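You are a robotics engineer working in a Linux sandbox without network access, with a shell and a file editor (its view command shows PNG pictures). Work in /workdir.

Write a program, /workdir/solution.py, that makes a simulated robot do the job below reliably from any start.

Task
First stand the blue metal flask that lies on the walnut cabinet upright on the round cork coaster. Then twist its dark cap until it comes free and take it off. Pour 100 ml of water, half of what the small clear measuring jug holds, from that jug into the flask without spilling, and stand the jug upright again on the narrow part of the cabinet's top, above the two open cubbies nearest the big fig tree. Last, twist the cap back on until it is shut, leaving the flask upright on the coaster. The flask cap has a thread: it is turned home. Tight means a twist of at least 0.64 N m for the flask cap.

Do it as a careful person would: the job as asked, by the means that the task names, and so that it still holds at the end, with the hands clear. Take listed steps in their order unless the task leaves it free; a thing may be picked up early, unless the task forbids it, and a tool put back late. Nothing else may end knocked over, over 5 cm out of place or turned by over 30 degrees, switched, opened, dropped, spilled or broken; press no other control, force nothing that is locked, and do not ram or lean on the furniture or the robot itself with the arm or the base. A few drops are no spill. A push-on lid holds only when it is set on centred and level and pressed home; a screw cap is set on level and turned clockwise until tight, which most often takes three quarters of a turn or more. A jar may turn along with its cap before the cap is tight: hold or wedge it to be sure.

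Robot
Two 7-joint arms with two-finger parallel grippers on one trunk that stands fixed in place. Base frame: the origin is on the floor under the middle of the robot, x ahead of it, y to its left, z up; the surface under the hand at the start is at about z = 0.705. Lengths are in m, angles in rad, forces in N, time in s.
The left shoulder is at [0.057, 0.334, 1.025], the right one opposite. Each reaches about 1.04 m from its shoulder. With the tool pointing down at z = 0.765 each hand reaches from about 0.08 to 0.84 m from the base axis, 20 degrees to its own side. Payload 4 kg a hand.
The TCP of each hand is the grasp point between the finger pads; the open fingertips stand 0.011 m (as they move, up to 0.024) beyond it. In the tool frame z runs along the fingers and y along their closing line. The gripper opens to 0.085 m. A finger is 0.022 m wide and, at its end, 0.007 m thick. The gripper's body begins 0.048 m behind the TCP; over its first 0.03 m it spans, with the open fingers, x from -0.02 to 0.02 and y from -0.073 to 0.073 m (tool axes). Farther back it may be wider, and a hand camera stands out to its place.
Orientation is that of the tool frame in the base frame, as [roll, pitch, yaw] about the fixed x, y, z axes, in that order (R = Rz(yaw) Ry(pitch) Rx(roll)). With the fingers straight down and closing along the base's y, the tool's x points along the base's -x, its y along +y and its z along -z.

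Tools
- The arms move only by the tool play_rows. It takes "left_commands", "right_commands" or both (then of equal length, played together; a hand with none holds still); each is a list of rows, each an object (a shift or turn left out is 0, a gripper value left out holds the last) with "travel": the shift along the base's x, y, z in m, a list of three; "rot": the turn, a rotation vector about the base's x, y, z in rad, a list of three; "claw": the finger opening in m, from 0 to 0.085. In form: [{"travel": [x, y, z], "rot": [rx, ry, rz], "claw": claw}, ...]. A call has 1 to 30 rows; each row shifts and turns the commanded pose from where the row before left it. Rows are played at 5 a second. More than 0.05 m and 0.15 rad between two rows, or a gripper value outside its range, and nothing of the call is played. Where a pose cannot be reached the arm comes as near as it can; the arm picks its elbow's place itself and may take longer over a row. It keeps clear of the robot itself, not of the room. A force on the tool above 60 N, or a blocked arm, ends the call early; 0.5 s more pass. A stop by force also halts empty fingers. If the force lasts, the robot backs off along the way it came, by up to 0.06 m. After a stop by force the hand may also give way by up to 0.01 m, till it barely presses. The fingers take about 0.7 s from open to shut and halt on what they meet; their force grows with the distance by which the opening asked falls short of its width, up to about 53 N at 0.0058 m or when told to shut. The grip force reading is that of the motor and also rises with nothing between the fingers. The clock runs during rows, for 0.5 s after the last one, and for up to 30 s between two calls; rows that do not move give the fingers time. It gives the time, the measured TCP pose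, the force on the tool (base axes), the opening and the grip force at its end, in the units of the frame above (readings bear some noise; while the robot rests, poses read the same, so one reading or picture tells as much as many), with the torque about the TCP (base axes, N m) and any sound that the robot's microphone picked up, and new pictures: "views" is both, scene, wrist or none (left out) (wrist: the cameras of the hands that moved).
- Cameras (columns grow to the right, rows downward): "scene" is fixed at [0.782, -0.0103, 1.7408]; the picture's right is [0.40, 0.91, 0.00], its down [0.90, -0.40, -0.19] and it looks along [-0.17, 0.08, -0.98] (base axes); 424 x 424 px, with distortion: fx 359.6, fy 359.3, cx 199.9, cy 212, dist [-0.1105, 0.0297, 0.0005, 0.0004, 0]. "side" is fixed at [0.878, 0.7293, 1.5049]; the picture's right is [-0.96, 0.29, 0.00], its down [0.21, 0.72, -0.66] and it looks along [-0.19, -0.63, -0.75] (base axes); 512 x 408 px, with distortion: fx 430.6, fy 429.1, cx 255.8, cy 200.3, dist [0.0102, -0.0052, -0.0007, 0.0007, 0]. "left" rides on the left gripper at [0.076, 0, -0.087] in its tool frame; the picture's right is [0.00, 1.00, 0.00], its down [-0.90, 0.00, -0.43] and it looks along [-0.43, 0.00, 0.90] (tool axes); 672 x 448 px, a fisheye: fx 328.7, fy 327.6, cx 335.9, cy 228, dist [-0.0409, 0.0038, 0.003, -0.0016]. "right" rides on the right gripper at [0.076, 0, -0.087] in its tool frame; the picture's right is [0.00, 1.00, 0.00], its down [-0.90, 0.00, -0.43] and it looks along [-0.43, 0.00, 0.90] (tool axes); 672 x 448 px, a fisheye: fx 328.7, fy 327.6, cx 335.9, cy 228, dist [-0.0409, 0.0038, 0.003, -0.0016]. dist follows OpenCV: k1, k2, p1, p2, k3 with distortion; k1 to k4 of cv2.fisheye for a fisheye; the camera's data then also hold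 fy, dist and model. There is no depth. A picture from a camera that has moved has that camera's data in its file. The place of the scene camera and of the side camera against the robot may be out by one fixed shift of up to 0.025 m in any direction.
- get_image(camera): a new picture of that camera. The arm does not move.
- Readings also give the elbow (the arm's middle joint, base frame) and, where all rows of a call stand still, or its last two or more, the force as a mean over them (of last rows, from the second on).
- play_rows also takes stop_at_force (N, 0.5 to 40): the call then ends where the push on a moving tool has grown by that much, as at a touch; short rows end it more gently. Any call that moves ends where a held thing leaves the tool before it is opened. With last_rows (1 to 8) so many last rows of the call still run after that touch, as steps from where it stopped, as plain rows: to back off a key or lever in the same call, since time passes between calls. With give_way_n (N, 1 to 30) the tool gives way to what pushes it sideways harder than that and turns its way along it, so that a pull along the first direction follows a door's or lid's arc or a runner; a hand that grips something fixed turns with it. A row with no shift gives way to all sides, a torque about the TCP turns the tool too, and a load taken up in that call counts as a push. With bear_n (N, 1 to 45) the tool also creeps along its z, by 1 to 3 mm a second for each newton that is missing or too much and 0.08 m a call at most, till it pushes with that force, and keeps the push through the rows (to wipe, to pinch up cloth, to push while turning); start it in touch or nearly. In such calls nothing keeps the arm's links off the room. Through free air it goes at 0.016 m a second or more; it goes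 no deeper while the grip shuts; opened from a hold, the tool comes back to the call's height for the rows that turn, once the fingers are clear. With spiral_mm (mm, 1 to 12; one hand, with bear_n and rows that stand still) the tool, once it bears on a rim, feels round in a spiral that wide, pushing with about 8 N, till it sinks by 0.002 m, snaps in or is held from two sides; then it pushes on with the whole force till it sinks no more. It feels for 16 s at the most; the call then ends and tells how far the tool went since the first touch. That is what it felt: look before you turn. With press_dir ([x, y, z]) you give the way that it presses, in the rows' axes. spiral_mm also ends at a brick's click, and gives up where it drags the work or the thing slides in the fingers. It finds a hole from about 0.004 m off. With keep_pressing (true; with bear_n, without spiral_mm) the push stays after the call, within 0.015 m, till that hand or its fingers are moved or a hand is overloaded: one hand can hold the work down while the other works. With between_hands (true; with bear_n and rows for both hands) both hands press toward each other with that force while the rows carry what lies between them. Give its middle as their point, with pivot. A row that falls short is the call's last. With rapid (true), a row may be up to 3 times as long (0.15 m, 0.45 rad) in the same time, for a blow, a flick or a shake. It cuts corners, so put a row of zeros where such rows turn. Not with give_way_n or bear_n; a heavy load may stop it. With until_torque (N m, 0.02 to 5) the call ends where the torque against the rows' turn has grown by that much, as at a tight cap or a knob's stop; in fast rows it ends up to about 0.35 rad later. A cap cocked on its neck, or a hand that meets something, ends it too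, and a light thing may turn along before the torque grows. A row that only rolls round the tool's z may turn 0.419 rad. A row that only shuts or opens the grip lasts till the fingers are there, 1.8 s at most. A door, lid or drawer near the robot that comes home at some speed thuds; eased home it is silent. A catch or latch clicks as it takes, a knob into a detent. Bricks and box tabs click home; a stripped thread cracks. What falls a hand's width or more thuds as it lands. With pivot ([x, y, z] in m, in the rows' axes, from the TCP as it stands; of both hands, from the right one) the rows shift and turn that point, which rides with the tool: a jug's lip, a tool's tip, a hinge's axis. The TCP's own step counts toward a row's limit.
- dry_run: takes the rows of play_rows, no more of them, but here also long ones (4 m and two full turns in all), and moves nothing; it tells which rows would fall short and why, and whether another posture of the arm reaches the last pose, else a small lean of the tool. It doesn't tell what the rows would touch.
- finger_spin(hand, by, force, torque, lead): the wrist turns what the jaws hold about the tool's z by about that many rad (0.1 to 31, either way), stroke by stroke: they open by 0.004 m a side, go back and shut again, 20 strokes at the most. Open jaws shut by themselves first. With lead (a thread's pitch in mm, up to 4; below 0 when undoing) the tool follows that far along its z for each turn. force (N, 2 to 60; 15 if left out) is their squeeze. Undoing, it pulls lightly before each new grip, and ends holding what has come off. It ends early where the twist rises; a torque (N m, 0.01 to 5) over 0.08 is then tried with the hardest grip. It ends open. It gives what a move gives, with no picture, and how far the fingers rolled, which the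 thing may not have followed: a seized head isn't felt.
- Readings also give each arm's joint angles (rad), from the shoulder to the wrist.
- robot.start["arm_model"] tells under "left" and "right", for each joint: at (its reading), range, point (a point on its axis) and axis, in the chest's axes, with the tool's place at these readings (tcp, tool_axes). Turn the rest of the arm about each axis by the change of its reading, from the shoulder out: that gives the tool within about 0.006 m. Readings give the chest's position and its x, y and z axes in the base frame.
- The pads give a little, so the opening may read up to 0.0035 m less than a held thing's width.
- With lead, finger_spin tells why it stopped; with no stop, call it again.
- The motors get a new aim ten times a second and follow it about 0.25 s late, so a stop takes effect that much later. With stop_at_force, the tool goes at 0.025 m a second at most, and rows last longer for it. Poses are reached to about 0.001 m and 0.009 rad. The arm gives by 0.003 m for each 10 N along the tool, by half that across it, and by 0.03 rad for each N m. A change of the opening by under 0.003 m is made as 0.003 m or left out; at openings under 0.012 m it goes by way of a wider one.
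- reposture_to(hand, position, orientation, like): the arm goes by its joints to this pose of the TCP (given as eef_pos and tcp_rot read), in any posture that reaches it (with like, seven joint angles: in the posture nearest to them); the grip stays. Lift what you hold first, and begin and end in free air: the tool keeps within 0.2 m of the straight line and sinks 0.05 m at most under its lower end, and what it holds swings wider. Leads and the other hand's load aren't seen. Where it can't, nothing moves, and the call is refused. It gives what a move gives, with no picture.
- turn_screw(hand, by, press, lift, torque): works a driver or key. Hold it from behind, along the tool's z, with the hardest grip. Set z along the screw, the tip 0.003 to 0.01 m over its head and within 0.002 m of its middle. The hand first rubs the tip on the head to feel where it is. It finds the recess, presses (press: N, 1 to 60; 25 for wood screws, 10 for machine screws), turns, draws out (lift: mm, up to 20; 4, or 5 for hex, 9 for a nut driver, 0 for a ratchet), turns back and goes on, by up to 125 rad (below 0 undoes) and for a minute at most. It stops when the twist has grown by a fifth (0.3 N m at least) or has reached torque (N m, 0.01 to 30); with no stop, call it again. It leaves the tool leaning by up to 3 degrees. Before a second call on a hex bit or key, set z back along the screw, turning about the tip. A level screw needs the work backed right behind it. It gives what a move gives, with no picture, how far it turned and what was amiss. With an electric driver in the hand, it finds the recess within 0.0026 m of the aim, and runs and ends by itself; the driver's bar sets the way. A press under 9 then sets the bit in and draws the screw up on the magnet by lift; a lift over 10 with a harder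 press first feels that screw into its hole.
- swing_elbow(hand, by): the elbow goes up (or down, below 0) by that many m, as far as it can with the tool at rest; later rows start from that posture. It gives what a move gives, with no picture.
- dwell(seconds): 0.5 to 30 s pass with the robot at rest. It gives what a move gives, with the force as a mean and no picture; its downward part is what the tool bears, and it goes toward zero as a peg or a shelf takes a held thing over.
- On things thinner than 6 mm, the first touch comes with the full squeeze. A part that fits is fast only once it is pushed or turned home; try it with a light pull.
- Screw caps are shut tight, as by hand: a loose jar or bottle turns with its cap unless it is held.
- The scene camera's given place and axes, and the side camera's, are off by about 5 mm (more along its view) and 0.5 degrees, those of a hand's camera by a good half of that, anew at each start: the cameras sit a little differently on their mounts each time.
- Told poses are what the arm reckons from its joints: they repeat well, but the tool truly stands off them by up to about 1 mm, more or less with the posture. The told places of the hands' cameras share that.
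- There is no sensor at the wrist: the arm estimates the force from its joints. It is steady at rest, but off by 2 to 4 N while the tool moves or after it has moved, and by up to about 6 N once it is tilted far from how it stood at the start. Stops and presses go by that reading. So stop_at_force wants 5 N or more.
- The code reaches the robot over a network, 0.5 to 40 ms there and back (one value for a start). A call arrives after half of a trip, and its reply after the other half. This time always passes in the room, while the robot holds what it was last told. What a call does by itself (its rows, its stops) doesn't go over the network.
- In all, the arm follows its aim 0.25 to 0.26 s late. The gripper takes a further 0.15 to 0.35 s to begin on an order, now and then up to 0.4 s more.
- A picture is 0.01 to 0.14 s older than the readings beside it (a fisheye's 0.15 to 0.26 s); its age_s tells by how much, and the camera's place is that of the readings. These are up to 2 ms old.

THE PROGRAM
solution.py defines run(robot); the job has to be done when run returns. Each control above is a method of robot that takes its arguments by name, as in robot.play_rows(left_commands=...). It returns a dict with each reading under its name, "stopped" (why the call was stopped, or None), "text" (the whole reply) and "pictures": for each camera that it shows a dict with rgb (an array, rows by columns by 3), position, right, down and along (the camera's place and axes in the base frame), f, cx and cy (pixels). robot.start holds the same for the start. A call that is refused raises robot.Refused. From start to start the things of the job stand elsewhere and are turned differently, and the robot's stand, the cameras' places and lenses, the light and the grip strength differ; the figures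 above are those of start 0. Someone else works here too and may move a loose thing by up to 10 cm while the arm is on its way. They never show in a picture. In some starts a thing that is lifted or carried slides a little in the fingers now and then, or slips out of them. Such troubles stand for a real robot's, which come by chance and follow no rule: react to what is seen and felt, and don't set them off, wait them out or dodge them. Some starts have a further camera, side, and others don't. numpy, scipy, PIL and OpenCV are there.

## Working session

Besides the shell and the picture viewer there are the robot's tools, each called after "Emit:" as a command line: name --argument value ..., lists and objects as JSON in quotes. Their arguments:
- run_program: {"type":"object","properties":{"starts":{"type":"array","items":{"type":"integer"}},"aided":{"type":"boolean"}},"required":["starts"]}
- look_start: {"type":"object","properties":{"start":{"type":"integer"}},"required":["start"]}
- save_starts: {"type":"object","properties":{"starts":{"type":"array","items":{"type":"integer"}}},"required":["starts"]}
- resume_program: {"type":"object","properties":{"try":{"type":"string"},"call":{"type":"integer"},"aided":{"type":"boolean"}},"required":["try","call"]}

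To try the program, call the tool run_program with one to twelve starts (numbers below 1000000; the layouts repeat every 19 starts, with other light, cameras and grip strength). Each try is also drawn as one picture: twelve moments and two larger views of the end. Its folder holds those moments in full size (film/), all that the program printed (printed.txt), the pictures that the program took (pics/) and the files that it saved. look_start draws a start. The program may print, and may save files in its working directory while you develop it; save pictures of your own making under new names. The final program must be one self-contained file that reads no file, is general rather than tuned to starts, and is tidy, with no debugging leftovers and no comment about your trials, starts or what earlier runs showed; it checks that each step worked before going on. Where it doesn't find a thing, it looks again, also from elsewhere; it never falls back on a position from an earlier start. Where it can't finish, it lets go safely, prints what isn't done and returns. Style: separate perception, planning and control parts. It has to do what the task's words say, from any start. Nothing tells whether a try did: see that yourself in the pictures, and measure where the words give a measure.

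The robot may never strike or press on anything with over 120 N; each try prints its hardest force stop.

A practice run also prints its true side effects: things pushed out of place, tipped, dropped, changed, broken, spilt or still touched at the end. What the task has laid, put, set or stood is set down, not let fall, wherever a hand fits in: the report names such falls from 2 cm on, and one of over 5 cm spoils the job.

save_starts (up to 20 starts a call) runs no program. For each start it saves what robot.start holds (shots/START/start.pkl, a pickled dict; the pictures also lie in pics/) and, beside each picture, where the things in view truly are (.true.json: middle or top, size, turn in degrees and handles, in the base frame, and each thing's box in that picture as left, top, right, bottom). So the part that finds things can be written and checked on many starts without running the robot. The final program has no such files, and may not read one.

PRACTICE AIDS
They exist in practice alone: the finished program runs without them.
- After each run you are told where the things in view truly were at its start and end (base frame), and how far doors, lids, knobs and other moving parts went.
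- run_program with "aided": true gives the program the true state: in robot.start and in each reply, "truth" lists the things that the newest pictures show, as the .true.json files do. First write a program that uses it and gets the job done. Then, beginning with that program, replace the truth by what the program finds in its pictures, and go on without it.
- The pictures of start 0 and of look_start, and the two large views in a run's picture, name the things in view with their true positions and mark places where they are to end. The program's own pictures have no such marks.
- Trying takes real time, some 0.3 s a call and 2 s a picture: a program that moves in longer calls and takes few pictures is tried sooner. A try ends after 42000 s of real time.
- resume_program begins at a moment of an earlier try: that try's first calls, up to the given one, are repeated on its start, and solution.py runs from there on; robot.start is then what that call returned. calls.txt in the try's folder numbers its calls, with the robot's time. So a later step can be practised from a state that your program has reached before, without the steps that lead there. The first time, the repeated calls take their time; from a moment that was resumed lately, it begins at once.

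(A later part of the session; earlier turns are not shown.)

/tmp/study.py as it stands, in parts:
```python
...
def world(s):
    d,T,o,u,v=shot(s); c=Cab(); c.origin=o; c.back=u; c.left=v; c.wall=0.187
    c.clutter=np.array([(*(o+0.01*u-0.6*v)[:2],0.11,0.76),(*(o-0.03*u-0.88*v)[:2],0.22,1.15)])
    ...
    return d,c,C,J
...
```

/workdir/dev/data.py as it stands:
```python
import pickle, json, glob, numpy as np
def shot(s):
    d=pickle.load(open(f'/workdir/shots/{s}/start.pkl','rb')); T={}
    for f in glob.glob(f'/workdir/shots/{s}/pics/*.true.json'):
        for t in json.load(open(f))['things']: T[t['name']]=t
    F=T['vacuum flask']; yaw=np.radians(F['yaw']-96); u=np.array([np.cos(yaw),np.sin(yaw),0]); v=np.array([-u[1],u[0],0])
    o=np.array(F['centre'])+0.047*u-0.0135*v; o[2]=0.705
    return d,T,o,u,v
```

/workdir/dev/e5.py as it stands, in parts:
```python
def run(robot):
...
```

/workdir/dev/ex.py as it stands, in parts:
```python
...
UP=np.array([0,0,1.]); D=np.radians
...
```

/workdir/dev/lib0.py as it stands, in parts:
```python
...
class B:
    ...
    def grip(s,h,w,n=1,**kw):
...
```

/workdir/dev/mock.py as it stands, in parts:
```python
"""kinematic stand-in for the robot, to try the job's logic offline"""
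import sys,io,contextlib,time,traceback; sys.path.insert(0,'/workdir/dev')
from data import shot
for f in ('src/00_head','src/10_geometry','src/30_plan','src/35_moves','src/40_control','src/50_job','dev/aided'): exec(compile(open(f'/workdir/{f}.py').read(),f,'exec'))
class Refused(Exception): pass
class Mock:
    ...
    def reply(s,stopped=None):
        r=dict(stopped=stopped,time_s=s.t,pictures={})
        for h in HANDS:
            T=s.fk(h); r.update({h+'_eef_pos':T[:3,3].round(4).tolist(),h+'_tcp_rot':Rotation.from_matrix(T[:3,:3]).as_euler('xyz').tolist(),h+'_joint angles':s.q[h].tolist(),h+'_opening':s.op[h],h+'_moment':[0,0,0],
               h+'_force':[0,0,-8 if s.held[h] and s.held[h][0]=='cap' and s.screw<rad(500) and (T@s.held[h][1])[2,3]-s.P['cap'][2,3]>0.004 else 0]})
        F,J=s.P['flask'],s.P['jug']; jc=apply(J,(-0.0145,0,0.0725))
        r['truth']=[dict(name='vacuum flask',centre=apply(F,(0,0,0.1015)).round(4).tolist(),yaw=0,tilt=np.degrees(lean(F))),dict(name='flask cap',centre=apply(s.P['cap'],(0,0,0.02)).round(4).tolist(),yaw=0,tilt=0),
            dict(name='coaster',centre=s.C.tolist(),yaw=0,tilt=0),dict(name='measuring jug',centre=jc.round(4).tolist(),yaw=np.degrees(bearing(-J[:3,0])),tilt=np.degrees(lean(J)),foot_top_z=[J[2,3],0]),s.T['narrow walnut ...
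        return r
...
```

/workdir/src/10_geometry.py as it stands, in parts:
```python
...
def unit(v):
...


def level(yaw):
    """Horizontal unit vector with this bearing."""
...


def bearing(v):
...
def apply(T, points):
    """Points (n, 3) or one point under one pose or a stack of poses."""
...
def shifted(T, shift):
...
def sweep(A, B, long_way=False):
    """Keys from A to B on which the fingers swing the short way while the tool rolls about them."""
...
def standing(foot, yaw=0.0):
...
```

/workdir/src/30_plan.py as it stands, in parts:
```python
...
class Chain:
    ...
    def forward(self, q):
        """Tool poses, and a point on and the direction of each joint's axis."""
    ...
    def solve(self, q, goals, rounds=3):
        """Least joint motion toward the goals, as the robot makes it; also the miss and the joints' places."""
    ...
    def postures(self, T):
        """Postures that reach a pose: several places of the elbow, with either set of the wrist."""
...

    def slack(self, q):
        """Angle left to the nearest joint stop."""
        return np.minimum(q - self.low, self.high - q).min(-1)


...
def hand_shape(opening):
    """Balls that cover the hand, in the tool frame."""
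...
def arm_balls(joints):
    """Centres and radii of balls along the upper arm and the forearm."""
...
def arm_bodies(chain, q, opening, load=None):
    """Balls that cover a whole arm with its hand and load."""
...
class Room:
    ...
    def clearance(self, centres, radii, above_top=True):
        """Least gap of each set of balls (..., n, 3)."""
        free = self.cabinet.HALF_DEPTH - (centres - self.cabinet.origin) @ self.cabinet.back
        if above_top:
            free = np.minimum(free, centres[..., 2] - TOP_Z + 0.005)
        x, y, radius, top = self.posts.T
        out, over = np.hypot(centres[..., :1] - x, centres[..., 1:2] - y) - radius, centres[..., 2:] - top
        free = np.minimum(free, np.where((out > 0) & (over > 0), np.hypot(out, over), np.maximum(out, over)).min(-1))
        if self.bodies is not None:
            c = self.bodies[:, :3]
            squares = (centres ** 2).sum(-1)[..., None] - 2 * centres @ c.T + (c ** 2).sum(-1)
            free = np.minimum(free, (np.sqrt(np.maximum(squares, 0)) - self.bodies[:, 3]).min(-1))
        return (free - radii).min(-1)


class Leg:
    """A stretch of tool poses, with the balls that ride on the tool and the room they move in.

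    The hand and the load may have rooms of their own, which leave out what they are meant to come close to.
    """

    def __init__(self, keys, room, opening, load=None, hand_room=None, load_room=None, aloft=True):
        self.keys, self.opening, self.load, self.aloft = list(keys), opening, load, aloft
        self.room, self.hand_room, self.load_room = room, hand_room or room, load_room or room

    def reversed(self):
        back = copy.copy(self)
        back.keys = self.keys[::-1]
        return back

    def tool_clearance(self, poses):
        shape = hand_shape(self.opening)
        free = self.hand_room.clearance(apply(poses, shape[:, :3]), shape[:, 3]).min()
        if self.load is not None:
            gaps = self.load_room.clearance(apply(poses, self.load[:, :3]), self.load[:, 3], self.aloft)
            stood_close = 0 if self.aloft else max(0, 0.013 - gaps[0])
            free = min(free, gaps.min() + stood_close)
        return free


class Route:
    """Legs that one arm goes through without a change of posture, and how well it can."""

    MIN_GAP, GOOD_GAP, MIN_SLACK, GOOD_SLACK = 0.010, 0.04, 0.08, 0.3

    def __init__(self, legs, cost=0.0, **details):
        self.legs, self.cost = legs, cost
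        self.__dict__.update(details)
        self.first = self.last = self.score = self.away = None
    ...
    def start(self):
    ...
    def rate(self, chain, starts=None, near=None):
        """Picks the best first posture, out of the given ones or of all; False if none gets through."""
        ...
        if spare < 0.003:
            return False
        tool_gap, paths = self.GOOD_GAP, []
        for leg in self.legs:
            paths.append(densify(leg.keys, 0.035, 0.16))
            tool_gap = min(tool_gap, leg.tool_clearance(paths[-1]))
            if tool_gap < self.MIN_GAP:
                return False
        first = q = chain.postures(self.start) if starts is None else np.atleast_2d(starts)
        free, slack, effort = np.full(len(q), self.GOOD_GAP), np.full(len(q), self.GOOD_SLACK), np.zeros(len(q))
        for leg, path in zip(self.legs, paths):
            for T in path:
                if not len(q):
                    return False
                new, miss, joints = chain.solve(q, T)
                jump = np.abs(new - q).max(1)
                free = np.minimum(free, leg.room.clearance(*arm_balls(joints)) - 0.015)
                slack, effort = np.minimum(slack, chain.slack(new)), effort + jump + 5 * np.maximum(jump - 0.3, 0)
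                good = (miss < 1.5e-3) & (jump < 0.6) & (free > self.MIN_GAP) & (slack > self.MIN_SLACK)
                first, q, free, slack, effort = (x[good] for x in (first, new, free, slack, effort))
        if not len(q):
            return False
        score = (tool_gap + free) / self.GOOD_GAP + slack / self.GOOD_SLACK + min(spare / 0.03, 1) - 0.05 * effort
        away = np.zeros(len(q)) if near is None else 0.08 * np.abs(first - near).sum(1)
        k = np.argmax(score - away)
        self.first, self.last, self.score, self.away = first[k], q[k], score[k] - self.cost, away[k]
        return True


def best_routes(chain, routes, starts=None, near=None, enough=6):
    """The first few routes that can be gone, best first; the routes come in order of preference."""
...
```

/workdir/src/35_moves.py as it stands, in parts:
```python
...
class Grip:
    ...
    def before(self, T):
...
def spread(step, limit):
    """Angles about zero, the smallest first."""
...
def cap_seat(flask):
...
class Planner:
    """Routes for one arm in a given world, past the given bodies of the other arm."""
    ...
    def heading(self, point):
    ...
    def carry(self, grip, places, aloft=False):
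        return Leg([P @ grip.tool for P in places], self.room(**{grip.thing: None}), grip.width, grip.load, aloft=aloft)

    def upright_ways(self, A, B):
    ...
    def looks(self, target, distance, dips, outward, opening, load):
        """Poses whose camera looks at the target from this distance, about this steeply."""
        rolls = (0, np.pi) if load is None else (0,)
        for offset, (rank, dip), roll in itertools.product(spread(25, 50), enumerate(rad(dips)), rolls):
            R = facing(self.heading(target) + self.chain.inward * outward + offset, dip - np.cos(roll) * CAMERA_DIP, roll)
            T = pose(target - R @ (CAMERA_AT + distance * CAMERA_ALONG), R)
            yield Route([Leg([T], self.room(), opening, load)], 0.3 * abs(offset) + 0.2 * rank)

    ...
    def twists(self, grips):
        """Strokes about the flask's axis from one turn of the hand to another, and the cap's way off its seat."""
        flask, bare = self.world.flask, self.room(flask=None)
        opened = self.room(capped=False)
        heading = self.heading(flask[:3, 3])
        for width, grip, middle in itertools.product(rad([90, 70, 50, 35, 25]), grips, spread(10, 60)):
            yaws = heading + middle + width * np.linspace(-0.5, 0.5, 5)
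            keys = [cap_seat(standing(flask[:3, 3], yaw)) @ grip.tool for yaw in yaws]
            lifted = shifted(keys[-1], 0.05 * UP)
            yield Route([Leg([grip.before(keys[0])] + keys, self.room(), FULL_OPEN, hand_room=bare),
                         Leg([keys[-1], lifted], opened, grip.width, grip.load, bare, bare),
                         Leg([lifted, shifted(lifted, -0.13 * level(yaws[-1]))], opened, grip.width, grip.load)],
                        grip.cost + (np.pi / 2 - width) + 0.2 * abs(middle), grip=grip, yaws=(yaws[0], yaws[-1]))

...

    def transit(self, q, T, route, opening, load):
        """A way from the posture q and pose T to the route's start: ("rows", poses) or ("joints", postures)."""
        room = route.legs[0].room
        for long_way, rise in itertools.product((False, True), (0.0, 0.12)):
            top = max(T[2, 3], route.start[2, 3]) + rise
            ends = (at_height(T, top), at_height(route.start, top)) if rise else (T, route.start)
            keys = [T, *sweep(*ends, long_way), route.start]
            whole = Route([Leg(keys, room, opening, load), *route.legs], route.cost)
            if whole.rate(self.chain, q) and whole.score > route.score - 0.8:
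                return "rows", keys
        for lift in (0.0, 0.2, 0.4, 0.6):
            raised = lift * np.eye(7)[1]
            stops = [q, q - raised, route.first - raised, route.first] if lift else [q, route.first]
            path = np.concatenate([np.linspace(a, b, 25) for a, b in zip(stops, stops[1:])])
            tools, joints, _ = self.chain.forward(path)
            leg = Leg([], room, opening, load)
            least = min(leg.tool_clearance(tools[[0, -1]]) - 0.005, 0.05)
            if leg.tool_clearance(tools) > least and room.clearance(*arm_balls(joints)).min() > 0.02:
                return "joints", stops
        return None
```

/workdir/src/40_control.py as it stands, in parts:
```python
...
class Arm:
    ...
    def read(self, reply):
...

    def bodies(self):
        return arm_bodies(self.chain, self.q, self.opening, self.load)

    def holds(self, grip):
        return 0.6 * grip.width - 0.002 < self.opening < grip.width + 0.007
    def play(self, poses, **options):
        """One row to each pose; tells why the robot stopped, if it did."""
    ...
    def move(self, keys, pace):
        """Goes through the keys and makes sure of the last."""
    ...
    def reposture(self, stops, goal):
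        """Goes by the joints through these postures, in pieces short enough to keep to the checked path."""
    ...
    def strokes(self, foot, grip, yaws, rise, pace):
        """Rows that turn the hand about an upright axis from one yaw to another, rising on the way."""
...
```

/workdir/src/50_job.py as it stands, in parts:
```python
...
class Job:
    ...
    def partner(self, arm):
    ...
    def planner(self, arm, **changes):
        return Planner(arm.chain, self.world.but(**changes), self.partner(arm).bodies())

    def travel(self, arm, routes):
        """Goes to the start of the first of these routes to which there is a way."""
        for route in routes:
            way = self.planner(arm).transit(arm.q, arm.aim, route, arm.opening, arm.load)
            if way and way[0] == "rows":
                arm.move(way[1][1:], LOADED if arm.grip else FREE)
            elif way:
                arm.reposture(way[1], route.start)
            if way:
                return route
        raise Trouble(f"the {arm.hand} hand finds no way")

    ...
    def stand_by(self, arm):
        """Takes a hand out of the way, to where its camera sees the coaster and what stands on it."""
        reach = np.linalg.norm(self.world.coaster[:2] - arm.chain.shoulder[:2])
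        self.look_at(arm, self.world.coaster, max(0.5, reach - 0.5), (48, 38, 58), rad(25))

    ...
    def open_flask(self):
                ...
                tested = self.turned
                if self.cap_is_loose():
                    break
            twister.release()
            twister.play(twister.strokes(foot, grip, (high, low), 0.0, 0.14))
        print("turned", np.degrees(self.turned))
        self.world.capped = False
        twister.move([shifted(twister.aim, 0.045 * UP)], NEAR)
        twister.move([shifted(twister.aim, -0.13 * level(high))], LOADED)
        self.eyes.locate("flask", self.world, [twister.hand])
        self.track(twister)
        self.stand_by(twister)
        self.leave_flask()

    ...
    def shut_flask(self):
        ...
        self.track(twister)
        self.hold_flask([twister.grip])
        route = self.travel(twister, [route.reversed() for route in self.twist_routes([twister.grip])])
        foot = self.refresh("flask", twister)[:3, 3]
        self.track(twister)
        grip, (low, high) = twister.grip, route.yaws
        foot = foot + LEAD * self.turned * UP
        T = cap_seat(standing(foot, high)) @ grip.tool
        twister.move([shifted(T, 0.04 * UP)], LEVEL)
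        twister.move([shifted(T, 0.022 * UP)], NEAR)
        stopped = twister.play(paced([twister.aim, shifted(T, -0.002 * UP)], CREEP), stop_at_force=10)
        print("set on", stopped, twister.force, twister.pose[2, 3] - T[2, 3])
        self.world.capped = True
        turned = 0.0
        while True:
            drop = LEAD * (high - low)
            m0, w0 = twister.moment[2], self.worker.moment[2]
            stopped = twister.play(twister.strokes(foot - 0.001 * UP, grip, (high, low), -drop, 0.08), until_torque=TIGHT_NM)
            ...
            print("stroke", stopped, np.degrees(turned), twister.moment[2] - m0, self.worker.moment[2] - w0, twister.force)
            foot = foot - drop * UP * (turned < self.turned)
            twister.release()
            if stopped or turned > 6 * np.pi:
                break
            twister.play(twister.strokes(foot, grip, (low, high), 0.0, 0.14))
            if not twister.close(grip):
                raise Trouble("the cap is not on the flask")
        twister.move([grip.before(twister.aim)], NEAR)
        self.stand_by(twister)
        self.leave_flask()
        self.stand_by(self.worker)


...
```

```bash
cd /workdir && cat > /tmp/t.py <<'E'
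import sys; sys.path.insert(0,'/workdir/dev')
import mock
from mock import *
np.set_printoptions(precision=2,suppress=True,linewidth=170)
old=Planner.transit
def tr(self,q,T,route,opening,load):
    r=old(self,q,T,route,opening,load)
    if r is None:
        room=route.legs[0].room; print('Q',q,route.first)
        for lift in (0,0.2,0.4,0.6):
            raised = lift * np.eye(7)[1]
            stops = [q, q - raised, route.first - raised, route.first] if lift else [q, route.first]
            path = np.concatenate([np.linspace(a, b, 25) for a, b in zip(stops, stops[1:])])
            tools, joints, _ = self.chain.forward(path); leg = Leg([], room, opening, load)
            print('  ',lift,[round(leg.tool_clearance(tools[[i]]),3) for i in range(0,len(path),5)],room.clearance(*arm_balls(joints)).min())
    return r
Planner.transit=tr
out=io.StringIO()
with contextlib.redirect_stdout(out): run(Mock(0))
print('\n'.join([l.replace('np.float64','') for l in out.getvalue().splitlines() if not l.startswith('  #')][:16]))
E
python3 /tmp/t.py
```

```text
Q [-0.19  0.36 -0.92  1.71  0.41  0.96  2.78] [-0.28  1.75 -1.02  2.16  0.3  -1.44  1.26]
   0 [(0.213), (0.124), (0.086), (0.05), (0.007)] 0.09601225863158153
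   0.2 [(0.213), (0.218), (0.213), (0.206), (0.196), (0.187), (0.129), (0.086), (0.077), (0.01), (0.025), (0.031), (0.038), (0.045), (0.053)] 0.09601225863158153
   0.4 [(0.213), (0.213), (0.196), (0.171), (0.145), (0.123), (0.183), (0.114), (0.093), (0.061), (0.028), (0.013), (0.021), (0.033), (0.047)] 0.06762967354653256
   0.6 [(0.213), (0.206), (0.171), (0.131), (0.088), (0.052), (0.15), (0.184), (0.157), (0.132), (0.112), (0.06), (0.014), (0.022), (0.041)] 0.0021571986416036304
Q [-0.19  0.36 -0.92  1.71  0.41  0.96  2.78] [ 0.49  1.3  -0.4   2.08 -0.41 -1.71  0.27]
   0 [(0.213), (0.132), (0.099), (0.046), (0.009)] 0.0957101018897156
   0.2 [(0.213), (0.218), (0.213), (0.206), (0.196), (0.187), (0.154), (0.14), (0.098), (0.006), (0.027), (0.032), (0.038), (0.045), (0.053)] 0.0957101018897156
   0.4 [(0.213), (0.213), (0.196), (0.171), (0.145), (0.123), (0.171), (0.204), (0.181), (0.12), (0.106), (0.055), (0.025), (0.033), (0.047)] 0.06762967354653256
   0.6 [(0.213), (0.206), (0.171), (0.131), (0.088), (0.052), (0.11), (0.157), (0.188), (0.197), (0.185), (0.131), (0.075), (0.025), (0.041)] 0.0021571986416036304
Q [-0.19  0.36 -0.92  1.71  0.41  0.96  2.78] [-0.57  1.74 -1.06  2.07  0.45 -0.83  1.28]
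   0 [(0.213), (0.129), (0.08), (0.037), (0.02)] 0.09600918754839066
   0.2 [(0.213), (0.218), (0.213), (0.206), (0.196), (0.187), (0.146), (0.073), (0.017), (0.018), (0.016), (0.004), (0.001), (0.008), (0.016)] 0.09600918754839066
   0.4 [(0.213), (0.213), (0.196), (0.171), (0.145), (0.123), (0.192), (0.101), (0.054), (0.032), (0.036), (0.037), (0.029), (0.002), (0.01)] 0.06762967354653256
   0.6 [(0.213), (0.206), (0.171), (0.131), (0.088), (0.052), (0.166), (0.154), (0.086), (0.056), (0.061), (0.038), (0.036), (0.026), (0.003)] 0.0021571986416036304
Q [-0.19  0.36 -0.92  1.71  0.41  0.96  2.78] [ 0.7   1.29 -0.42  1.85 -0.86 -1.65  0.28]
```

```bash
cd /workdir && python3 - <<'E'
p='/workdir/src/35_moves.py'; s=open(p).read()
s=s[:s.index('    def transit(')]
s+='''    def outlets(self, q, T, opening, load):
        """Straight ways from a pose into freer air: where each ends, and the posture there."""
        yield T, q
        for back, up in ((0.03, 0.12), (0.12, 0.08), (0.10, 0.22)):
            end = shifted(T, up * UP - back * level(self.heading(T[:3, 3])))
            way = Route([Leg([T, end], self.room(), opening, load, escape=True)])
            if way.rate(self.chain, q):
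                yield end, way.last

    def transit(self, q, T, route, opening, load):
        """A way from the posture q and pose T to the route's start: poses, then postures (or none), then poses."""
        room = self.room()
        pairs = list(itertools.product(self.outlets(q, T, opening, load), self.outlets(route.first, route.start, opening, load)))
        pairs.sort(key=lambda pair: gap(T, pair[0][0])[0] + gap(route.start, pair[1][0])[0])
        for long_way, ((A, _), (B, _)) in itertools.product((False, True), pairs):
            keys = [T, *sweep(A, B, long_way), route.start]
            whole = Route([Leg(keys, room, opening, load, escape=True), *route.legs], route.cost)
            if whole.rate(self.chain, q) and whole.score > route.score - 0.7:
                return keys, None, None
        for lift, ((A, a), (B, b)) in itertools.product((0.0, 0.3), pairs):
            raised = lift * np.eye(7)[1]
            stops = [a, a - raised, b - raised, b] if lift else [a, b]
            tools, joints, _ = self.chain.forward(np.concatenate([np.linspace(*ends, 25) for ends in zip(stops, stops[1:])]))
            if min(Leg([], room, opening, load).tool_clearance(tools), room.clearance(*arm_balls(joints)).min()) > 0.045:
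                return [T, A], stops, [B, route.start]
        return None
'''
open(p,'w').write(s)
p='/workdir/src/30_plan.py'; s=open(p).read()
a=s.index('class Leg:'); b=s.index('class Route:')
s=s[:a]+'''class Leg:
    """A stretch of tool poses, with the balls that ride on the tool and the room they move in.

    The hand and the load may have rooms of their own, which leave out what they are meant to come close to.
    An escape may begin closer to things than a route otherwise may, as long as it comes no closer.
    """

    def __init__(self, keys, room, opening, load=None, hand_room=None, load_room=None, aloft=True, escape=False):
        self.keys, self.opening, self.load, self.aloft, self.escape = list(keys), opening, load, aloft, escape
        self.room, self.hand_room, self.load_room = room, hand_room or room, load_room or room

    def reversed(self):
        back = copy.copy(self)
        back.keys = self.keys[::-1]
        return back

    def tool_clearance(self, poses):
        parts = [(hand_shape(self.opening), self.hand_room, True), (self.load, self.load_room, self.aloft)]
        gaps = [room.clearance(apply(poses, shape[:, :3]), shape[:, 3], aloft) for shape, room, aloft in parts
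                if shape is not None]
        return min(g.min() + self.escape * max(0, 0.013 - g[0]) for g in gaps)


'''+s[b:]
open(p,'w').write(s)
p='/workdir/src/35_moves.py'; s=open(p).read()
s=s.replace("self.room(**{grip.thing: None}), grip.width, grip.load, aloft=aloft)","self.room(**{grip.thing: None}), grip.width, grip.load,\n                   aloft=aloft, escape=places[0][2, 3] < TOP_Z + 0.04 and len(places) > 1)")
open(p,'w').write(s)
p='/workdir/src/50_job.py'; s=open(p).read()
s=s.replace('''            if way and way[0] == "rows":
                arm.move(way[1][1:], LOADED if arm.grip else FREE)
            elif way:
                arm.reposture(way[1], route.start)
            if way:
                return route
''','''            if way:
                (out, postures, back), pace = way, LOADED if arm.grip else FREE
                arm.move(out, pace)
                if postures:
                    arm.reposture(postures, back[0])
                    arm.move(back, pace)
                return route
''')
open(p,'w').write(s)
E
export OMP_NUM_THREADS=1 OPENBLAS_NUM_THREADS=1; (python3 dev/mock.py 0 1 2 3 4 5 6 7 8 > /tmp/s1.txt 2>&1 &) ; timeout 550 python3 dev/mock.py 9 10 11 12 13 14 15 16 17 18 > /tmp/s2.txt 2>&1; sleep 5; cat /tmp/s1.txt /tmp/s2.txt | cut -c1-400
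```

```text
0 sim 64 real 7 repo 5 ['open_flask: the left hand finds no way', 'open_flask: the right hand finds no way', 'open_flask: the right hand finds no way', 'Stopped: the right hand finds no way. Not done: take off its cap; pour 100 ml into it; stand the jug on the narrow top; shut the flask.']
Traceback (most recent call last):
  File "/workdir/dev/mock.py", line 59, in <module>
    k=int(a); m=Mock(k%19,np.random.default_rng(k) if k>=19 else None); out=io.StringIO(); t0=time.time()
                ~~~~^^^^^^^^^^^^^^^^^^^^^^^^^^^^^^^^^^^^^^^^^^^^^^^^^^
  File "/workdir/dev/mock.py", line 11, in __init__
    s.P={'flask':true_pose(T,'flask'),'jug':true_pose(T,'jug')}; s.C=true_pose(T,'coaster'); s.screw=0.0
                 ~~~~~~~~~^^^^^^^^^^^
  File "dev/aided", line 33, in true_pose
    if n=='cap' and np.linalg.norm(new[:3,3]-cap_seat(s.P['flask'])[:3,3])<0.012:
           ^^^^^^^^^^^^^^
KeyError: 'flask cap'
9 sim 32 real 5 repo 0 ['open_flask: the right hand finds no way', 'open_flask: the right hand finds no way', 'open_flask: the right hand finds no way', 'Stopped: the right hand finds no way. Not done: take off its cap; pour 100 ml into it; stand the jug on the narrow top; shut the flask.']
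10 sim 41 real 4 repo 1 ['open_flask: the left hand finds no way', 'open_flask: the right hand finds no way', 'open_flask: the right hand finds no way', 'Stopped: the right hand finds no way. Not done: take off its cap; pour 100 ml into it; stand the jug on the narrow top; shut the flask.']
11 sim 47 real 5 repo 2 ['open_flask: the left hand finds no way', 'open_flask: the right hand finds no way', 'open_flask: the right hand finds no way', 'Stopped: the right hand finds no way. Not done: take off its cap; pour 100 ml into it; stand the jug on the narrow top; shut the flask.']
12 sim 48 real 19 repo 1 ['open_flask: there is no way to where both hands reach', 'Traceback (most recent call last):', '  File "/workdir/dev/mock.py", line 61, in <module>', '    try: run(m)', '         ~~~^^^', '  File "dev/aided", line 58, in run', "    if a=='-v': continue", '     ^^^^^^^^^^^^^^^^', '  File "src/50_job", line 369, in run', '  File "src/50_job", line 27, in run', "    r['truth
13 sim 64 real 9 repo 5 ['open_flask: the left hand finds no way', 'open_flask: the right hand finds no way', 'open_flask: the right hand finds no way', 'Stopped: the right hand finds no way. Not done: take off its cap; pour 100 ml into it; stand the jug on the narrow top; shut the flask.']
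14 sim 64 real 8 repo 5 ['open_flask: the left hand finds no way', 'open_flask: the right hand finds no way', 'open_flask: the right hand finds no way', 'Stopped: the right hand finds no way. Not done: take off its cap; pour 100 ml into it; stand the jug on the narrow top; shut the flask.']
15 sim 49 real 5 repo 2 ['open_flask: the left hand finds no way', 'open_flask: the right hand finds no way', 'open_flask: the right hand finds no way', 'Stopped: the right hand finds no way. Not done: take off its cap; pour 100 ml into it; stand the jug on the narrow top; shut the flask.']
16 sim 65 real 6 repo 5 ['open_flask: the left hand finds no way', 'open_flask: the right hand finds no way', 'open_flask: the right hand finds no way', 'Stopped: the right hand finds no way. Not done: take off its cap; pour 100 ml into it; stand the jug on the narrow top; shut the flask.']
17 sim 65 real 6 repo 3 ['open_flask: the left hand finds no way', 'open_flask: the flask slipped out of the right hand', 'open_flask: the left hand finds no way', 'Stopped: the left hand finds no way. Not done: take off its cap; pour 100 ml into it; stand the jug on the narrow top; shut the flask.']
Traceback (most recent call last):
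  File "/workdir/dev/mock.py", line 59, in <module>
    k=int(a); m=Mock(k%19,np.random.default_rng(k) if k>=19 else None); out=io.StringIO(); t0=time.time()
                ~~~~^^^^^^^^^^^^^^^^^^^^^^^^^^^^^^^^^^^^^^^^^^^^^^^^^^
  File "/workdir/dev/mock.py", line 19, in __init__
    s.P['cap']=cap_seat(s.P['flask']); s.start=dict(d,**s.reply()); s.start['pictures']={c:None for c in d['pictures']}
                                                        ~~~~~~~^^
  File "/workdir/dev/mock.py", line 28, in reply
    dict(name='coaster',centre=s.C.tolist(),yaw=0,tilt=0),dict(name='measuring jug',centre=jc.round(4).tolist(),yaw=np.degrees(bearing(-J[:3,0])),tilt=np.degrees(lean(J)),foot_top_z=[J[2,3],0]),s.T['narrow walnut top']]
                                                                                                                                                                                                  ~~~^^^^^^^^^^^^^^^^^^^^^
KeyError: 'narrow walnut top'
```

```bash
cd /workdir && python3 - <<'E'
p='/workdir/src/50_job.py'; s=open(p).read()
s=s.replace('''        return Planner(arm.chain, self.world.but(**changes), self.partner(arm).bodies())''','''        partner = self.partner(arm)
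        carried = partner.load if partner.grip and partner.grip.thing != "flask" else None
        bodies = arm_bodies(partner.chain, partner.q, partner.opening, carried)
        return Planner(arm.chain, self.world.but(**changes), bodies)''')
open(p,'w').write(s)
p='/workdir/src/40_control.py'; s=open(p).read()
s=s.replace('''    def bodies(self):
        return arm_bodies(self.chain, self.q, self.opening, self.load)

''','')
open(p,'w').write(s)
p='/workdir/dev/data.py'; s=open(p).read()
s=s.replace("    return d,T,o,u,v","""    T.setdefault('narrow walnut top',dict(name='narrow walnut top',top=o.tolist(),yaw=np.degrees(yaw)-90))
    a=np.radians(F['yaw']+90); T.setdefault('flask cap',dict(name='flask cap',centre=(np.array(F['centre'])+0.0995*np.array([np.cos(a),np.sin(a),0])).tolist(),yaw=F['yaw'],tilt=90))
    return d,T,o,u,v""")
open(p,'w').write(s)
p='/workdir/dev/mock.py'; s=open(p).read()
s=s.replace("exec(compile(open(f'/workdir/{f}.py').read(),f,'exec'))","exec(compile(open(f'/workdir/{f}.py').read(),f'/workdir/{f}.py','exec'))")
open(p,'w').write(s)
E
cat > dev/mocks.sh <<'E'
#!/bin/bash
# mocks.sh from to
export OMP_NUM_THREADS=1 OPENBLAS_NUM_THREADS=1; cd /workdir
python3 dev/mock.py $(seq $1 2 $2) > /tmp/s1.txt 2>&1 &
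python3 dev/mock.py $(seq $(($1+1)) 2 $2) > /tmp/s2.txt 2>&1; wait
cat /tmp/s1.txt /tmp/s2.txt | sort -n | cut -c1-${3:-330}
E
chmod +x dev/mocks.sh; dev/mocks.sh 0 18
```

```text
0 sim 119 real 4 repo 4 ['open_flask: the left hand finds no way', 'open_flask: the left hand finds no way', 'open_flask: the left hand finds no way', 'Stopped: the left hand finds no way. Not done: take off its cap; pour 100 ml into it; stand the jug on the narrow top; shut the flask.']
1 sim 77 real 5 repo 3 ['open_flask: the left hand did not get where it should: out of reach', 'open_flask: the left hand finds no way', 'open_flask: the left hand finds no way', 'Stopped: the left hand finds no way. Not done: take off its cap; pour 100 ml into it; stand the jug on the narrow top; shut the flask.']
2 sim 129 real 8 repo 3 ['open_flask: the left hand finds no way', 'open_flask: the left hand finds no way', 'open_flask: the left hand finds no way', 'Stopped: the left hand finds no way. Not done: take off its cap; pour 100 ml into it; stand the jug on the narrow top; shut the flask.']
3 sim 287 real 14 repo 10 ['shut_flask: the left hand finds no way', 'Traceback (most recent call last):', '  File "/workdir/dev/mock.py", line 61, in <module>', '    try: run(m)', '         ~~~^^^', '  File "/workdir/dev/aided.py", line 58, in run', '    try: _run(Spy(robot))', '         ~~~~^^^^^^^^^^^^', '  File "/workdir/src
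4 sim 153 real 7 repo 2 ['open_flask: the left hand finds no way', 'open_flask: the left hand finds no way', 'open_flask: the left hand finds no way', 'Stopped: the left hand finds no way. Not done: take off its cap; pour 100 ml into it; stand the jug on the narrow top; shut the flask.']
5 sim 129 real 14 repo 8 ['pour: the right hand finds no way', 'pour: the right hand finds no way', 'pour: the right hand finds no way', 'Stopped: the right hand finds no way. Not done: pour 100 ml into it; stand the jug on the narrow top; shut the flask.']
6 sim 180 real 5 repo 3 ['open_flask: the left hand did not get where it should: out of reach', 'open_flask: the left hand finds no way', 'open_flask: the left hand finds no way', 'Stopped: the left hand finds no way. Not done: take off its cap; pour 100 ml into it; stand the jug on the narrow top; shut the flask.']
7 sim 116 real 5 repo 5 ['open_flask: the left hand finds no way', 'open_flask: the left hand finds no way', 'open_flask: the left hand finds no way', 'Stopped: the left hand finds no way. Not done: take off its cap; pour 100 ml into it; stand the jug on the narrow top; shut the flask.']
8 sim 118 real 5 repo 3 ['open_flask: the left hand finds no way', 'open_flask: the left hand finds no way', 'open_flask: the left hand finds no way', 'Stopped: the left hand finds no way. Not done: take off its cap; pour 100 ml into it; stand the jug on the narrow top; shut the flask.']
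9 sim 32 real 4 repo 0 ['open_flask: the right hand finds no way', 'open_flask: the right hand finds no way', 'open_flask: the right hand finds no way', 'Stopped: the right hand finds no way. Not done: take off its cap; pour 100 ml into it; stand the jug on the narrow top; shut the flask.']
10 sim 407 real 9 repo 4 []
11 sim 269 real 9 repo 7 ['shut_flask: the left hand finds no way', 'Traceback (most recent call last):', '  File "/workdir/dev/mock.py", line 61, in <module>', '    try: run(m)', '         ~~~^^^', '  File "/workdir/dev/aided.py", line 58, in run', '    try: _run(Spy(robot))', '         ~~~~^^^^^^^^^^^^', '  File "/workdir/src/
12 sim 48 real 18 repo 1 ['open_flask: there is no way to where both hands reach', 'Traceback (most recent call last):', '  File "/workdir/dev/mock.py", line 61, in <module>', '    try: run(m)', '         ~~~^^^', '  File "/workdir/dev/aided.py", line 58, in run', '    try: _run(Spy(robot))', '         ~~~~^^^^^^^^^^^^', '  File
13 sim 120 real 6 repo 6 ['open_flask: the left hand finds no way', 'open_flask: the left hand finds no way', 'open_flask: the left hand finds no way', 'Stopped: the left hand finds no way. Not done: take off its cap; pour 100 ml into it; stand the jug on the narrow top; shut the flask.']
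14 sim 120 real 6 repo 6 ['open_flask: the left hand finds no way', 'open_flask: the left hand finds no way', 'open_flask: the left hand finds no way', 'Stopped: the left hand finds no way. Not done: take off its cap; pour 100 ml into it; stand the jug on the narrow top; shut the flask.']
15 sim 288 real 10 repo 10 ['shut_flask: the left hand finds no way', 'Traceback (most recent call last):', '  File "/workdir/dev/mock.py", line 61, in <module>', '    try: run(m)', '         ~~~^^^', '  File "/workdir/dev/aided.py", line 58, in run', '    try: _run(Spy(robot))', '         ~~~~^^^^^^^^^^^^', '  File "/workdir/sr
16 sim 130 real 6 repo 7 ['open_flask: the left hand finds no way', 'open_flask: the left hand finds no way', 'open_flask: the left hand finds no way', 'Stopped: the left hand finds no way. Not done: take off its cap; pour 100 ml into it; stand the jug on the narrow top; shut the flask.']
17 sim 107 real 5 repo 2 ['open_flask: the left hand finds no way', 'open_flask: the left hand finds no way', 'open_flask: the left hand finds no way', 'Stopped: the left hand finds no way. Not done: take off its cap; pour 100 ml into it; stand the jug on the narrow top; shut the flask.']
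18 sim 121 real 5 repo 6 ['open_flask: the left hand finds no way', 'open_flask: the left hand finds no way', 'open_flask: the left hand finds no way', 'Stopped: the left hand finds no way. Not done: take off its cap; pour 100 ml into it; stand the jug on the narrow top; shut the flask.']
```

```bash
cd /workdir && cat > dev/why.py <<'E'
import sys; sys.path.insert(0,'/workdir/dev')
import mock
from mock import *
np.set_printoptions(precision=2,suppress=True,linewidth=170)
old=Job.travel
def ang(T): return np.degrees([bearing(T[:3,2]),-np.arcsin(T[2,2]),np.arctan2(T[2,1],T[2,0])]).round()
def tv(self,arm,routes):
    try: return old(self,arm,routes)
    except Trouble:
        print('FROM',traceback.format_stack()[-2].split('\n')[1].strip()); print(' now',arm.hand,arm.aim[:3,3],ang(arm.aim),arm.q,'routes',len(routes))
        P=self.planner(arm); leg=Leg([],P.room(),arm.opening,arm.load)
        print(' clearance',leg.tool_clearance(arm.aim[None]),P.room().clearance(*arm_balls(arm.chain.forward(arm.q[None])[1])),'outlets',len(list(P.outlets(arm.q,arm.aim,arm.opening,arm.load))),'slack',arm.chain.slack(arm.q))
        for r in routes[:3]: print('  to',r.start[:3,3],ang(r.start),r.first,'%.2f'%r.score,'cl %.3f'%leg.tool_clearance(r.start[None]),len(list(P.outlets(r.first,r.start,arm.opening,arm.load))))
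        raise KeyboardInterrupt
Job.travel=tv
for k in map(int,sys.argv[1:]):
    out=io.StringIO()
    try:
        with contextlib.redirect_stdout(out): run(Mock(k%19,np.random.default_rng(k) if k>=19 else None))
    except KeyboardInterrupt: pass
    print(k,'\n'.join([l.replace('np.float64','') for l in out.getvalue().splitlines() if not l.startswith(('  #','pull','turned','real','stroke'))][:16]))
E
python3 dev/why.py 0 2 3 5 9 11
```

```text
0 FROM self.travel(arm, best_routes(arm.chain, looks, near=arm.q, enough=10))
 now left [ 0.56 -0.03  0.97] [18. 30.  0.] [ 1.76  1.44  1.77  1.64 -0.94  0.81 -0.56] routes 7
 clearance 0.058445167468616596 [-0.19] outlets 1 slack 0.7605851377476789
  to [0.62 0.29 0.98] [-77.  22.   0.] [-0.45  0.84  0.    1.45 -1.13  1.47  2.32] 3.87 cl 0.225 4
  to [0.54 0.2  1.02] [-52.  33.   0.] [ 0.76  0.72  1.51  2.16 -1.66  1.71  2.25] 3.60 cl 0.194 1
  to [0.61 0.33 0.93] [-77.  13.   0.] [-0.55  1.05  0.    1.4  -1.18  1.6   2.49] 3.67 cl 0.183 4
2 FROM self.travel(arm, best_routes(arm.chain, looks, near=arm.q, enough=10))
 now left [ 0.65 -0.03  0.97] [10. 30.  0.] [ 1.55  1.12  1.33  1.59 -0.52  0.37 -0.68] routes 8
 clearance 0.05974975423918395 [-0.13] outlets 1 slack 0.9407657956353204
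  to [0.59 0.21 0.98] [-50.  22.   0.] [ 0.23  0.66  0.73  2.13  1.31 -1.44 -0.59] 4.00 cl 0.221 4
  to [0.7  0.27 0.98] [-75.  23.   0.] [-0.12  1.    0.52  1.2   1.62 -1.71 -0.95] 3.87 cl 0.225 4
  to [0.57 0.24 0.93] [-50.  13.   0.] [-0.04  0.91  0.56  2.21  1.26 -1.74 -0.22] 3.80 cl 0.183 3
3 set on None [0. 0. 0.] -0.0019999999999998908
FROM self.travel(arm, best_routes(arm.chain, looks, near=arm.q, enough=10))
 now left [ 0.61 -0.23  0.96] [-1. 30.  0.] [ 1.53  1.17  1.13  1.13 -0.12  0.6  -1.1 ] routes 10
 clearance 0.057368356142603286 [-0.12] outlets 1 slack 1.0255749361673836
  to [ 0.6  -0.01  1.02] [ -66.   74. -180.] [ 0.76  0.7   0.61  1.06 -0.62  1.32 -2.18] 4.00 cl 0.182 4
  to [0.58 0.03 0.98] [-66.  22.   0.] [ 0.81  0.94  1.18  2.    1.1  -1.74 -0.86] 4.00 cl 0.158 3
  to [0.58 0.04 0.97] [ -66.   64. -180.] [ 0.79  0.6   0.73  1.51 -0.91  1.05 -1.76] 3.80 cl 0.155 4
5 FROM route = self.travel(arm, routes)
 now right [0.77 0.04 0.79] [-6. 12.  0.] [ 0.29  1.71 -1.2   1.24 -0.21 -1.57  1.16] routes 3
 clearance 0.047539697386820755 [0.02] outlets 1 slack 0.46954840035539847
  to [ 0.78 -0.11  0.91] [ 6. 60. 10.] [ 0.09  0.92 -0.55  1.13  0.81  0.77 -0.53] 6.58 cl 0.048 4
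  to [ 0.83 -0.22  0.91] [ 44.  60. -10.] [-0.27  1.15 -0.96  0.8   0.62  1.    0.3 ] 4.65 cl 0.048 4
  to [ 0.83 -0.22  0.91] [ 44.  60. -10.] [ 0.01  1.   -0.    0.82 -0.43  0.96  0.76] 3.72 cl 0.048 4
9 FROM route = self.travel(arm, routes)
 now right [ 0.71 -0.23  0.98] [44. 23. -0.] [-0.91  1.21 -1.34  1.77  1.32  0.11 -0.08] routes 1
 clearance 0.12839209511914984 [0.2] outlets 4 slack 0.7562405940030128
  to [ 0.82 -0.02  0.79] [-11.  12.   0.] [ 0.23  1.72 -1.21  1.14 -0.21 -1.5   1.19] 6.10 cl 0.048 2
11 set on None [0. 0. 0.] -0.0019999999999998908
FROM self.travel(arm, best_routes(arm.chain, looks, near=arm.q, enough=10))
 now left [0.76 0.03 0.96] [21. 30.  0.] [ 1.24  1.21  1.27  1.24 -0.34  0.57 -0.94] routes 10
 clearance 0.05732660985443144 [-0.03] outlets 1 slack 0.992848619530702
  to [0.67 0.22 1.02] [ -44.   74. -180.] [ 0.61  0.8   1.19  1.17 -0.99  1.49 -1.95] 4.00 cl 0.156 4
  to [0.63 0.26 0.97] [ -44.   64. -180.] [ 0.66  0.78  1.3   1.6  -1.24  1.36 -1.54] 3.80 cl 0.125 4
  to [0.63 0.26 0.98] [-44.  22.   0.] [ 0.15  0.69  0.7   2.05  1.27 -1.4  -0.66] 4.00 cl 0.128 4
```

```bash
cd /workdir && python3 - <<'E'
p='/workdir/src/30_plan.py'; s=open(p).read()
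a=s.index('        first = q = chain.postures(self.start)'); b=s.index('        if not len(q):\n            return False\n        score =')
s=s[:a]+'''        first = q = chain.postures(self.start) if starts is None else np.atleast_2d(starts)
        if not len(q):
            return False
        joints = chain.forward(q)[1]
        free, slack, effort = np.full(len(q), self.GOOD_GAP), np.full(len(q), self.GOOD_SLACK), np.zeros(len(q))
        least_free, least_slack = np.full(len(q), self.MIN_GAP), np.full(len(q), self.MIN_SLACK)
        if starts is not None:
            least_free = np.minimum(least_free, self.legs[0].room.arm_clearance(joints) - 0.003)
            least_slack = np.minimum(least_slack, chain.slack(q) - 0.01)
        crossing = np.zeros(len(q))
        for leg, path in zip(self.legs, paths):
            for T in path:
                if not len(q):
                    return False
                new, miss, joints = chain.solve(q, T)
                jump = np.abs(new - q).max(1)
                free, slack = np.minimum(free, leg.room.arm_clearance(joints)), np.minimum(slack, chain.slack(new))
                effort, crossing = effort + jump + 5 * np.maximum(jump - 0.3, 0), np.maximum(crossing, chain.crossing(joints))
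                good = (miss < 1.5e-3) & (jump < 0.6) & (free > least_free) & (slack > least_slack)
                first, q, free, slack, effort, crossing, least_free, least_slack = (
                    x[good] for x in (first, new, free, slack, effort, crossing, least_free, least_slack))
'''+s[b:]
s=s.replace("+ min(spare / 0.03, 1) - 0.05 * effort","+ min(spare / 0.03, 1)\n        score -= 0.05 * effort + 3 * crossing")
s=s.replace('''        return (free - radii).min(-1)
''','''        return (free - radii).min(-1)

    def arm_clearance(self, joints):
        return self.clearance(*arm_balls(joints)) - 0.015
''')
s=s.replace('''    def slack(self, q):''','''    def crossing(self, joints):
        """How far the elbow stands out toward the other arm."""
        side = unit(np.cross(UP, joints[:, 5] - self.shoulder))
        return self.inward * ((joints[:, 3] - self.shoulder) * side).sum(1) - 0.05

    def slack(self, q):''')
open(p,'w').write(s)
p='/workdir/src/35_moves.py'; s=open(p).read()
s=s.replace('''            lifted = shifted(keys[-1], 0.05 * UP)
''','''            lifted = [shifted(key, 0.05 * UP) for key in keys[::-1]]
            away = shifted(lifted[-1], -0.10 * level(yaws[0]))
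''')
s=s.replace('''                         Leg([keys[-1], lifted], opened, grip.width, grip.load, bare, bare),
                         Leg([lifted, shifted(lifted, -0.13 * level(yaws[-1]))], opened, grip.width, grip.load)],''','''                         Leg([keys[-1], lifted[0]], opened, grip.width, grip.load, bare, bare),
                         Leg([*lifted, away], opened, grip.width, grip.load)],''')
s=s.replace("itertools.product(spread(25, 50), enumerate(rad(dips)), rolls)","itertools.product(spread(20, 40), enumerate(rad(dips)), rolls)")
s=s.replace("0.3 * abs(offset) + 0.2 * rank)","(0.3 + 2 * outward) * abs(offset) + 0.2 * rank)")
s=s.replace('''            if min(Leg([], room, opening, load).tool_clearance(tools), room.clearance(*arm_balls(joints)).min()) > 0.045:''','''            leg, arm_gaps = Leg([], room, opening, load), room.arm_clearance(joints)
            needed = np.clip(min(leg.tool_clearance(tools[[0, -1]]), *arm_gaps[[0, -1]]) - 0.008, 0.02, 0.045)
            if min(leg.tool_clearance(tools), arm_gaps.min()) > needed:''')
open(p,'w').write(s)
p='/workdir/src/50_job.py'; s=open(p).read()
s=s.replace("(48, 38, 58), rad(25))","(48, 38, 58), rad(45))")
s=s.replace('''        twister.move([shifted(twister.aim, -0.13 * level(high))], LOADED)
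''','''        twister.play(twister.strokes(foot + 0.05 * UP, grip, (high, low), 0.0, 0.14))
        twister.move([shifted(twister.aim, -0.10 * level(low))], LOADED)
''')
s=s.replace('''        twister.move([shifted(T, 0.04 * UP)], LEVEL)
''','''        twister.move([cap_seat(standing(foot + 0.04 * UP, low)) @ grip.tool], LEVEL)
        twister.play(twister.strokes(foot + 0.04 * UP, grip, (low, high), 0.0, 0.14))
''')
s=s.replace('''        twister.move([grip.before(twister.aim)], NEAR)
        self.stand_by(twister)''','''        twister.play(twister.strokes(foot, grip, (yaw, low), 0.0, 0.14))
        twister.move([grip.before(twister.aim)], NEAR)
        self.stand_by(twister)''')
open(p,'w').write(s)
E
dev/mocks.sh 0 18
```

```text
0 sim 366 real 11 repo 8 []
1 sim 335 real 10 repo 7 []
2 sim 280 real 13 repo 7 []
3 sim 298 real 18 repo 12 []
4 sim 338 real 13 repo 7 []
5 sim 290 real 9 repo 8 []
6 sim 199 real 7 repo 5 ['open_flask: the left hand did not get where it should: out of reach', 'open_flask: the left hand did not get where it should: out of reach', 'open_flask: the flask slipped out of the right hand', 'Stopped: the flask slipped out of the right hand. Not done: take off its cap; pour 100 ml into it; stand th
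7 sim 294 real 13 repo 10 []
8 sim 148 real 8 repo 6 ['pour: there is no way to move the jug', 'Traceback (most recent call last):', '  File "/workdir/dev/mock.py", line 61, in <module>', '    try: run(m)', '         ~~~^^^', '  File "/workdir/dev/aided.py", line 58, in run', '    try: _run(Spy(robot))', '         ~~~~^^^^^^^^^^^^', '  File "/workdir/src/50
9 sim 328 real 10 repo 5 []
10 sim 414 real 12 repo 5 []
11 sim 281 real 9 repo 5 []
12 sim 47 real 21 repo 1 ['open_flask: there is no way to where both hands reach', 'Traceback (most recent call last):', '  File "/workdir/dev/mock.py", line 61, in <module>', '    try: run(m)', '         ~~~^^^', '  File "/workdir/dev/aided.py", line 58, in run', '    try: _run(Spy(robot))', '         ~~~~^^^^^^^^^^^^', '  File
13 sim 298 real 13 repo 9 []
14 sim 289 real 13 repo 10 []
15 sim 305 real 13 repo 12 []
16 sim 270 real 11 repo 10 []
17 sim 290 real 11 repo 9 []
18 sim 285 real 11 repo 13 []
```

```bash
cd /workdir && cat > build.sh <<'E'
#!/bin/bash
# build.sh [dev files..] : solution.py = src parts (+ dev parts)
cd /workdir; python3 - "$@" <<'P'
import sys,glob
parts=sorted(glob.glob('src/[0-9]*.py'))+sys.argv[1:]
open('solution.py','w').write('\n\n\n'.join(open(p).read().strip('\n') for p in parts).replace('Rotation\n\n\n#','Rotation\n\n#')+'\n')
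P
python3 -m py_compile solution.py && wc -l solution.py
E
chmod +x build.sh; ./build.sh dev/aided.py
```

```text
1287 solution.py
```

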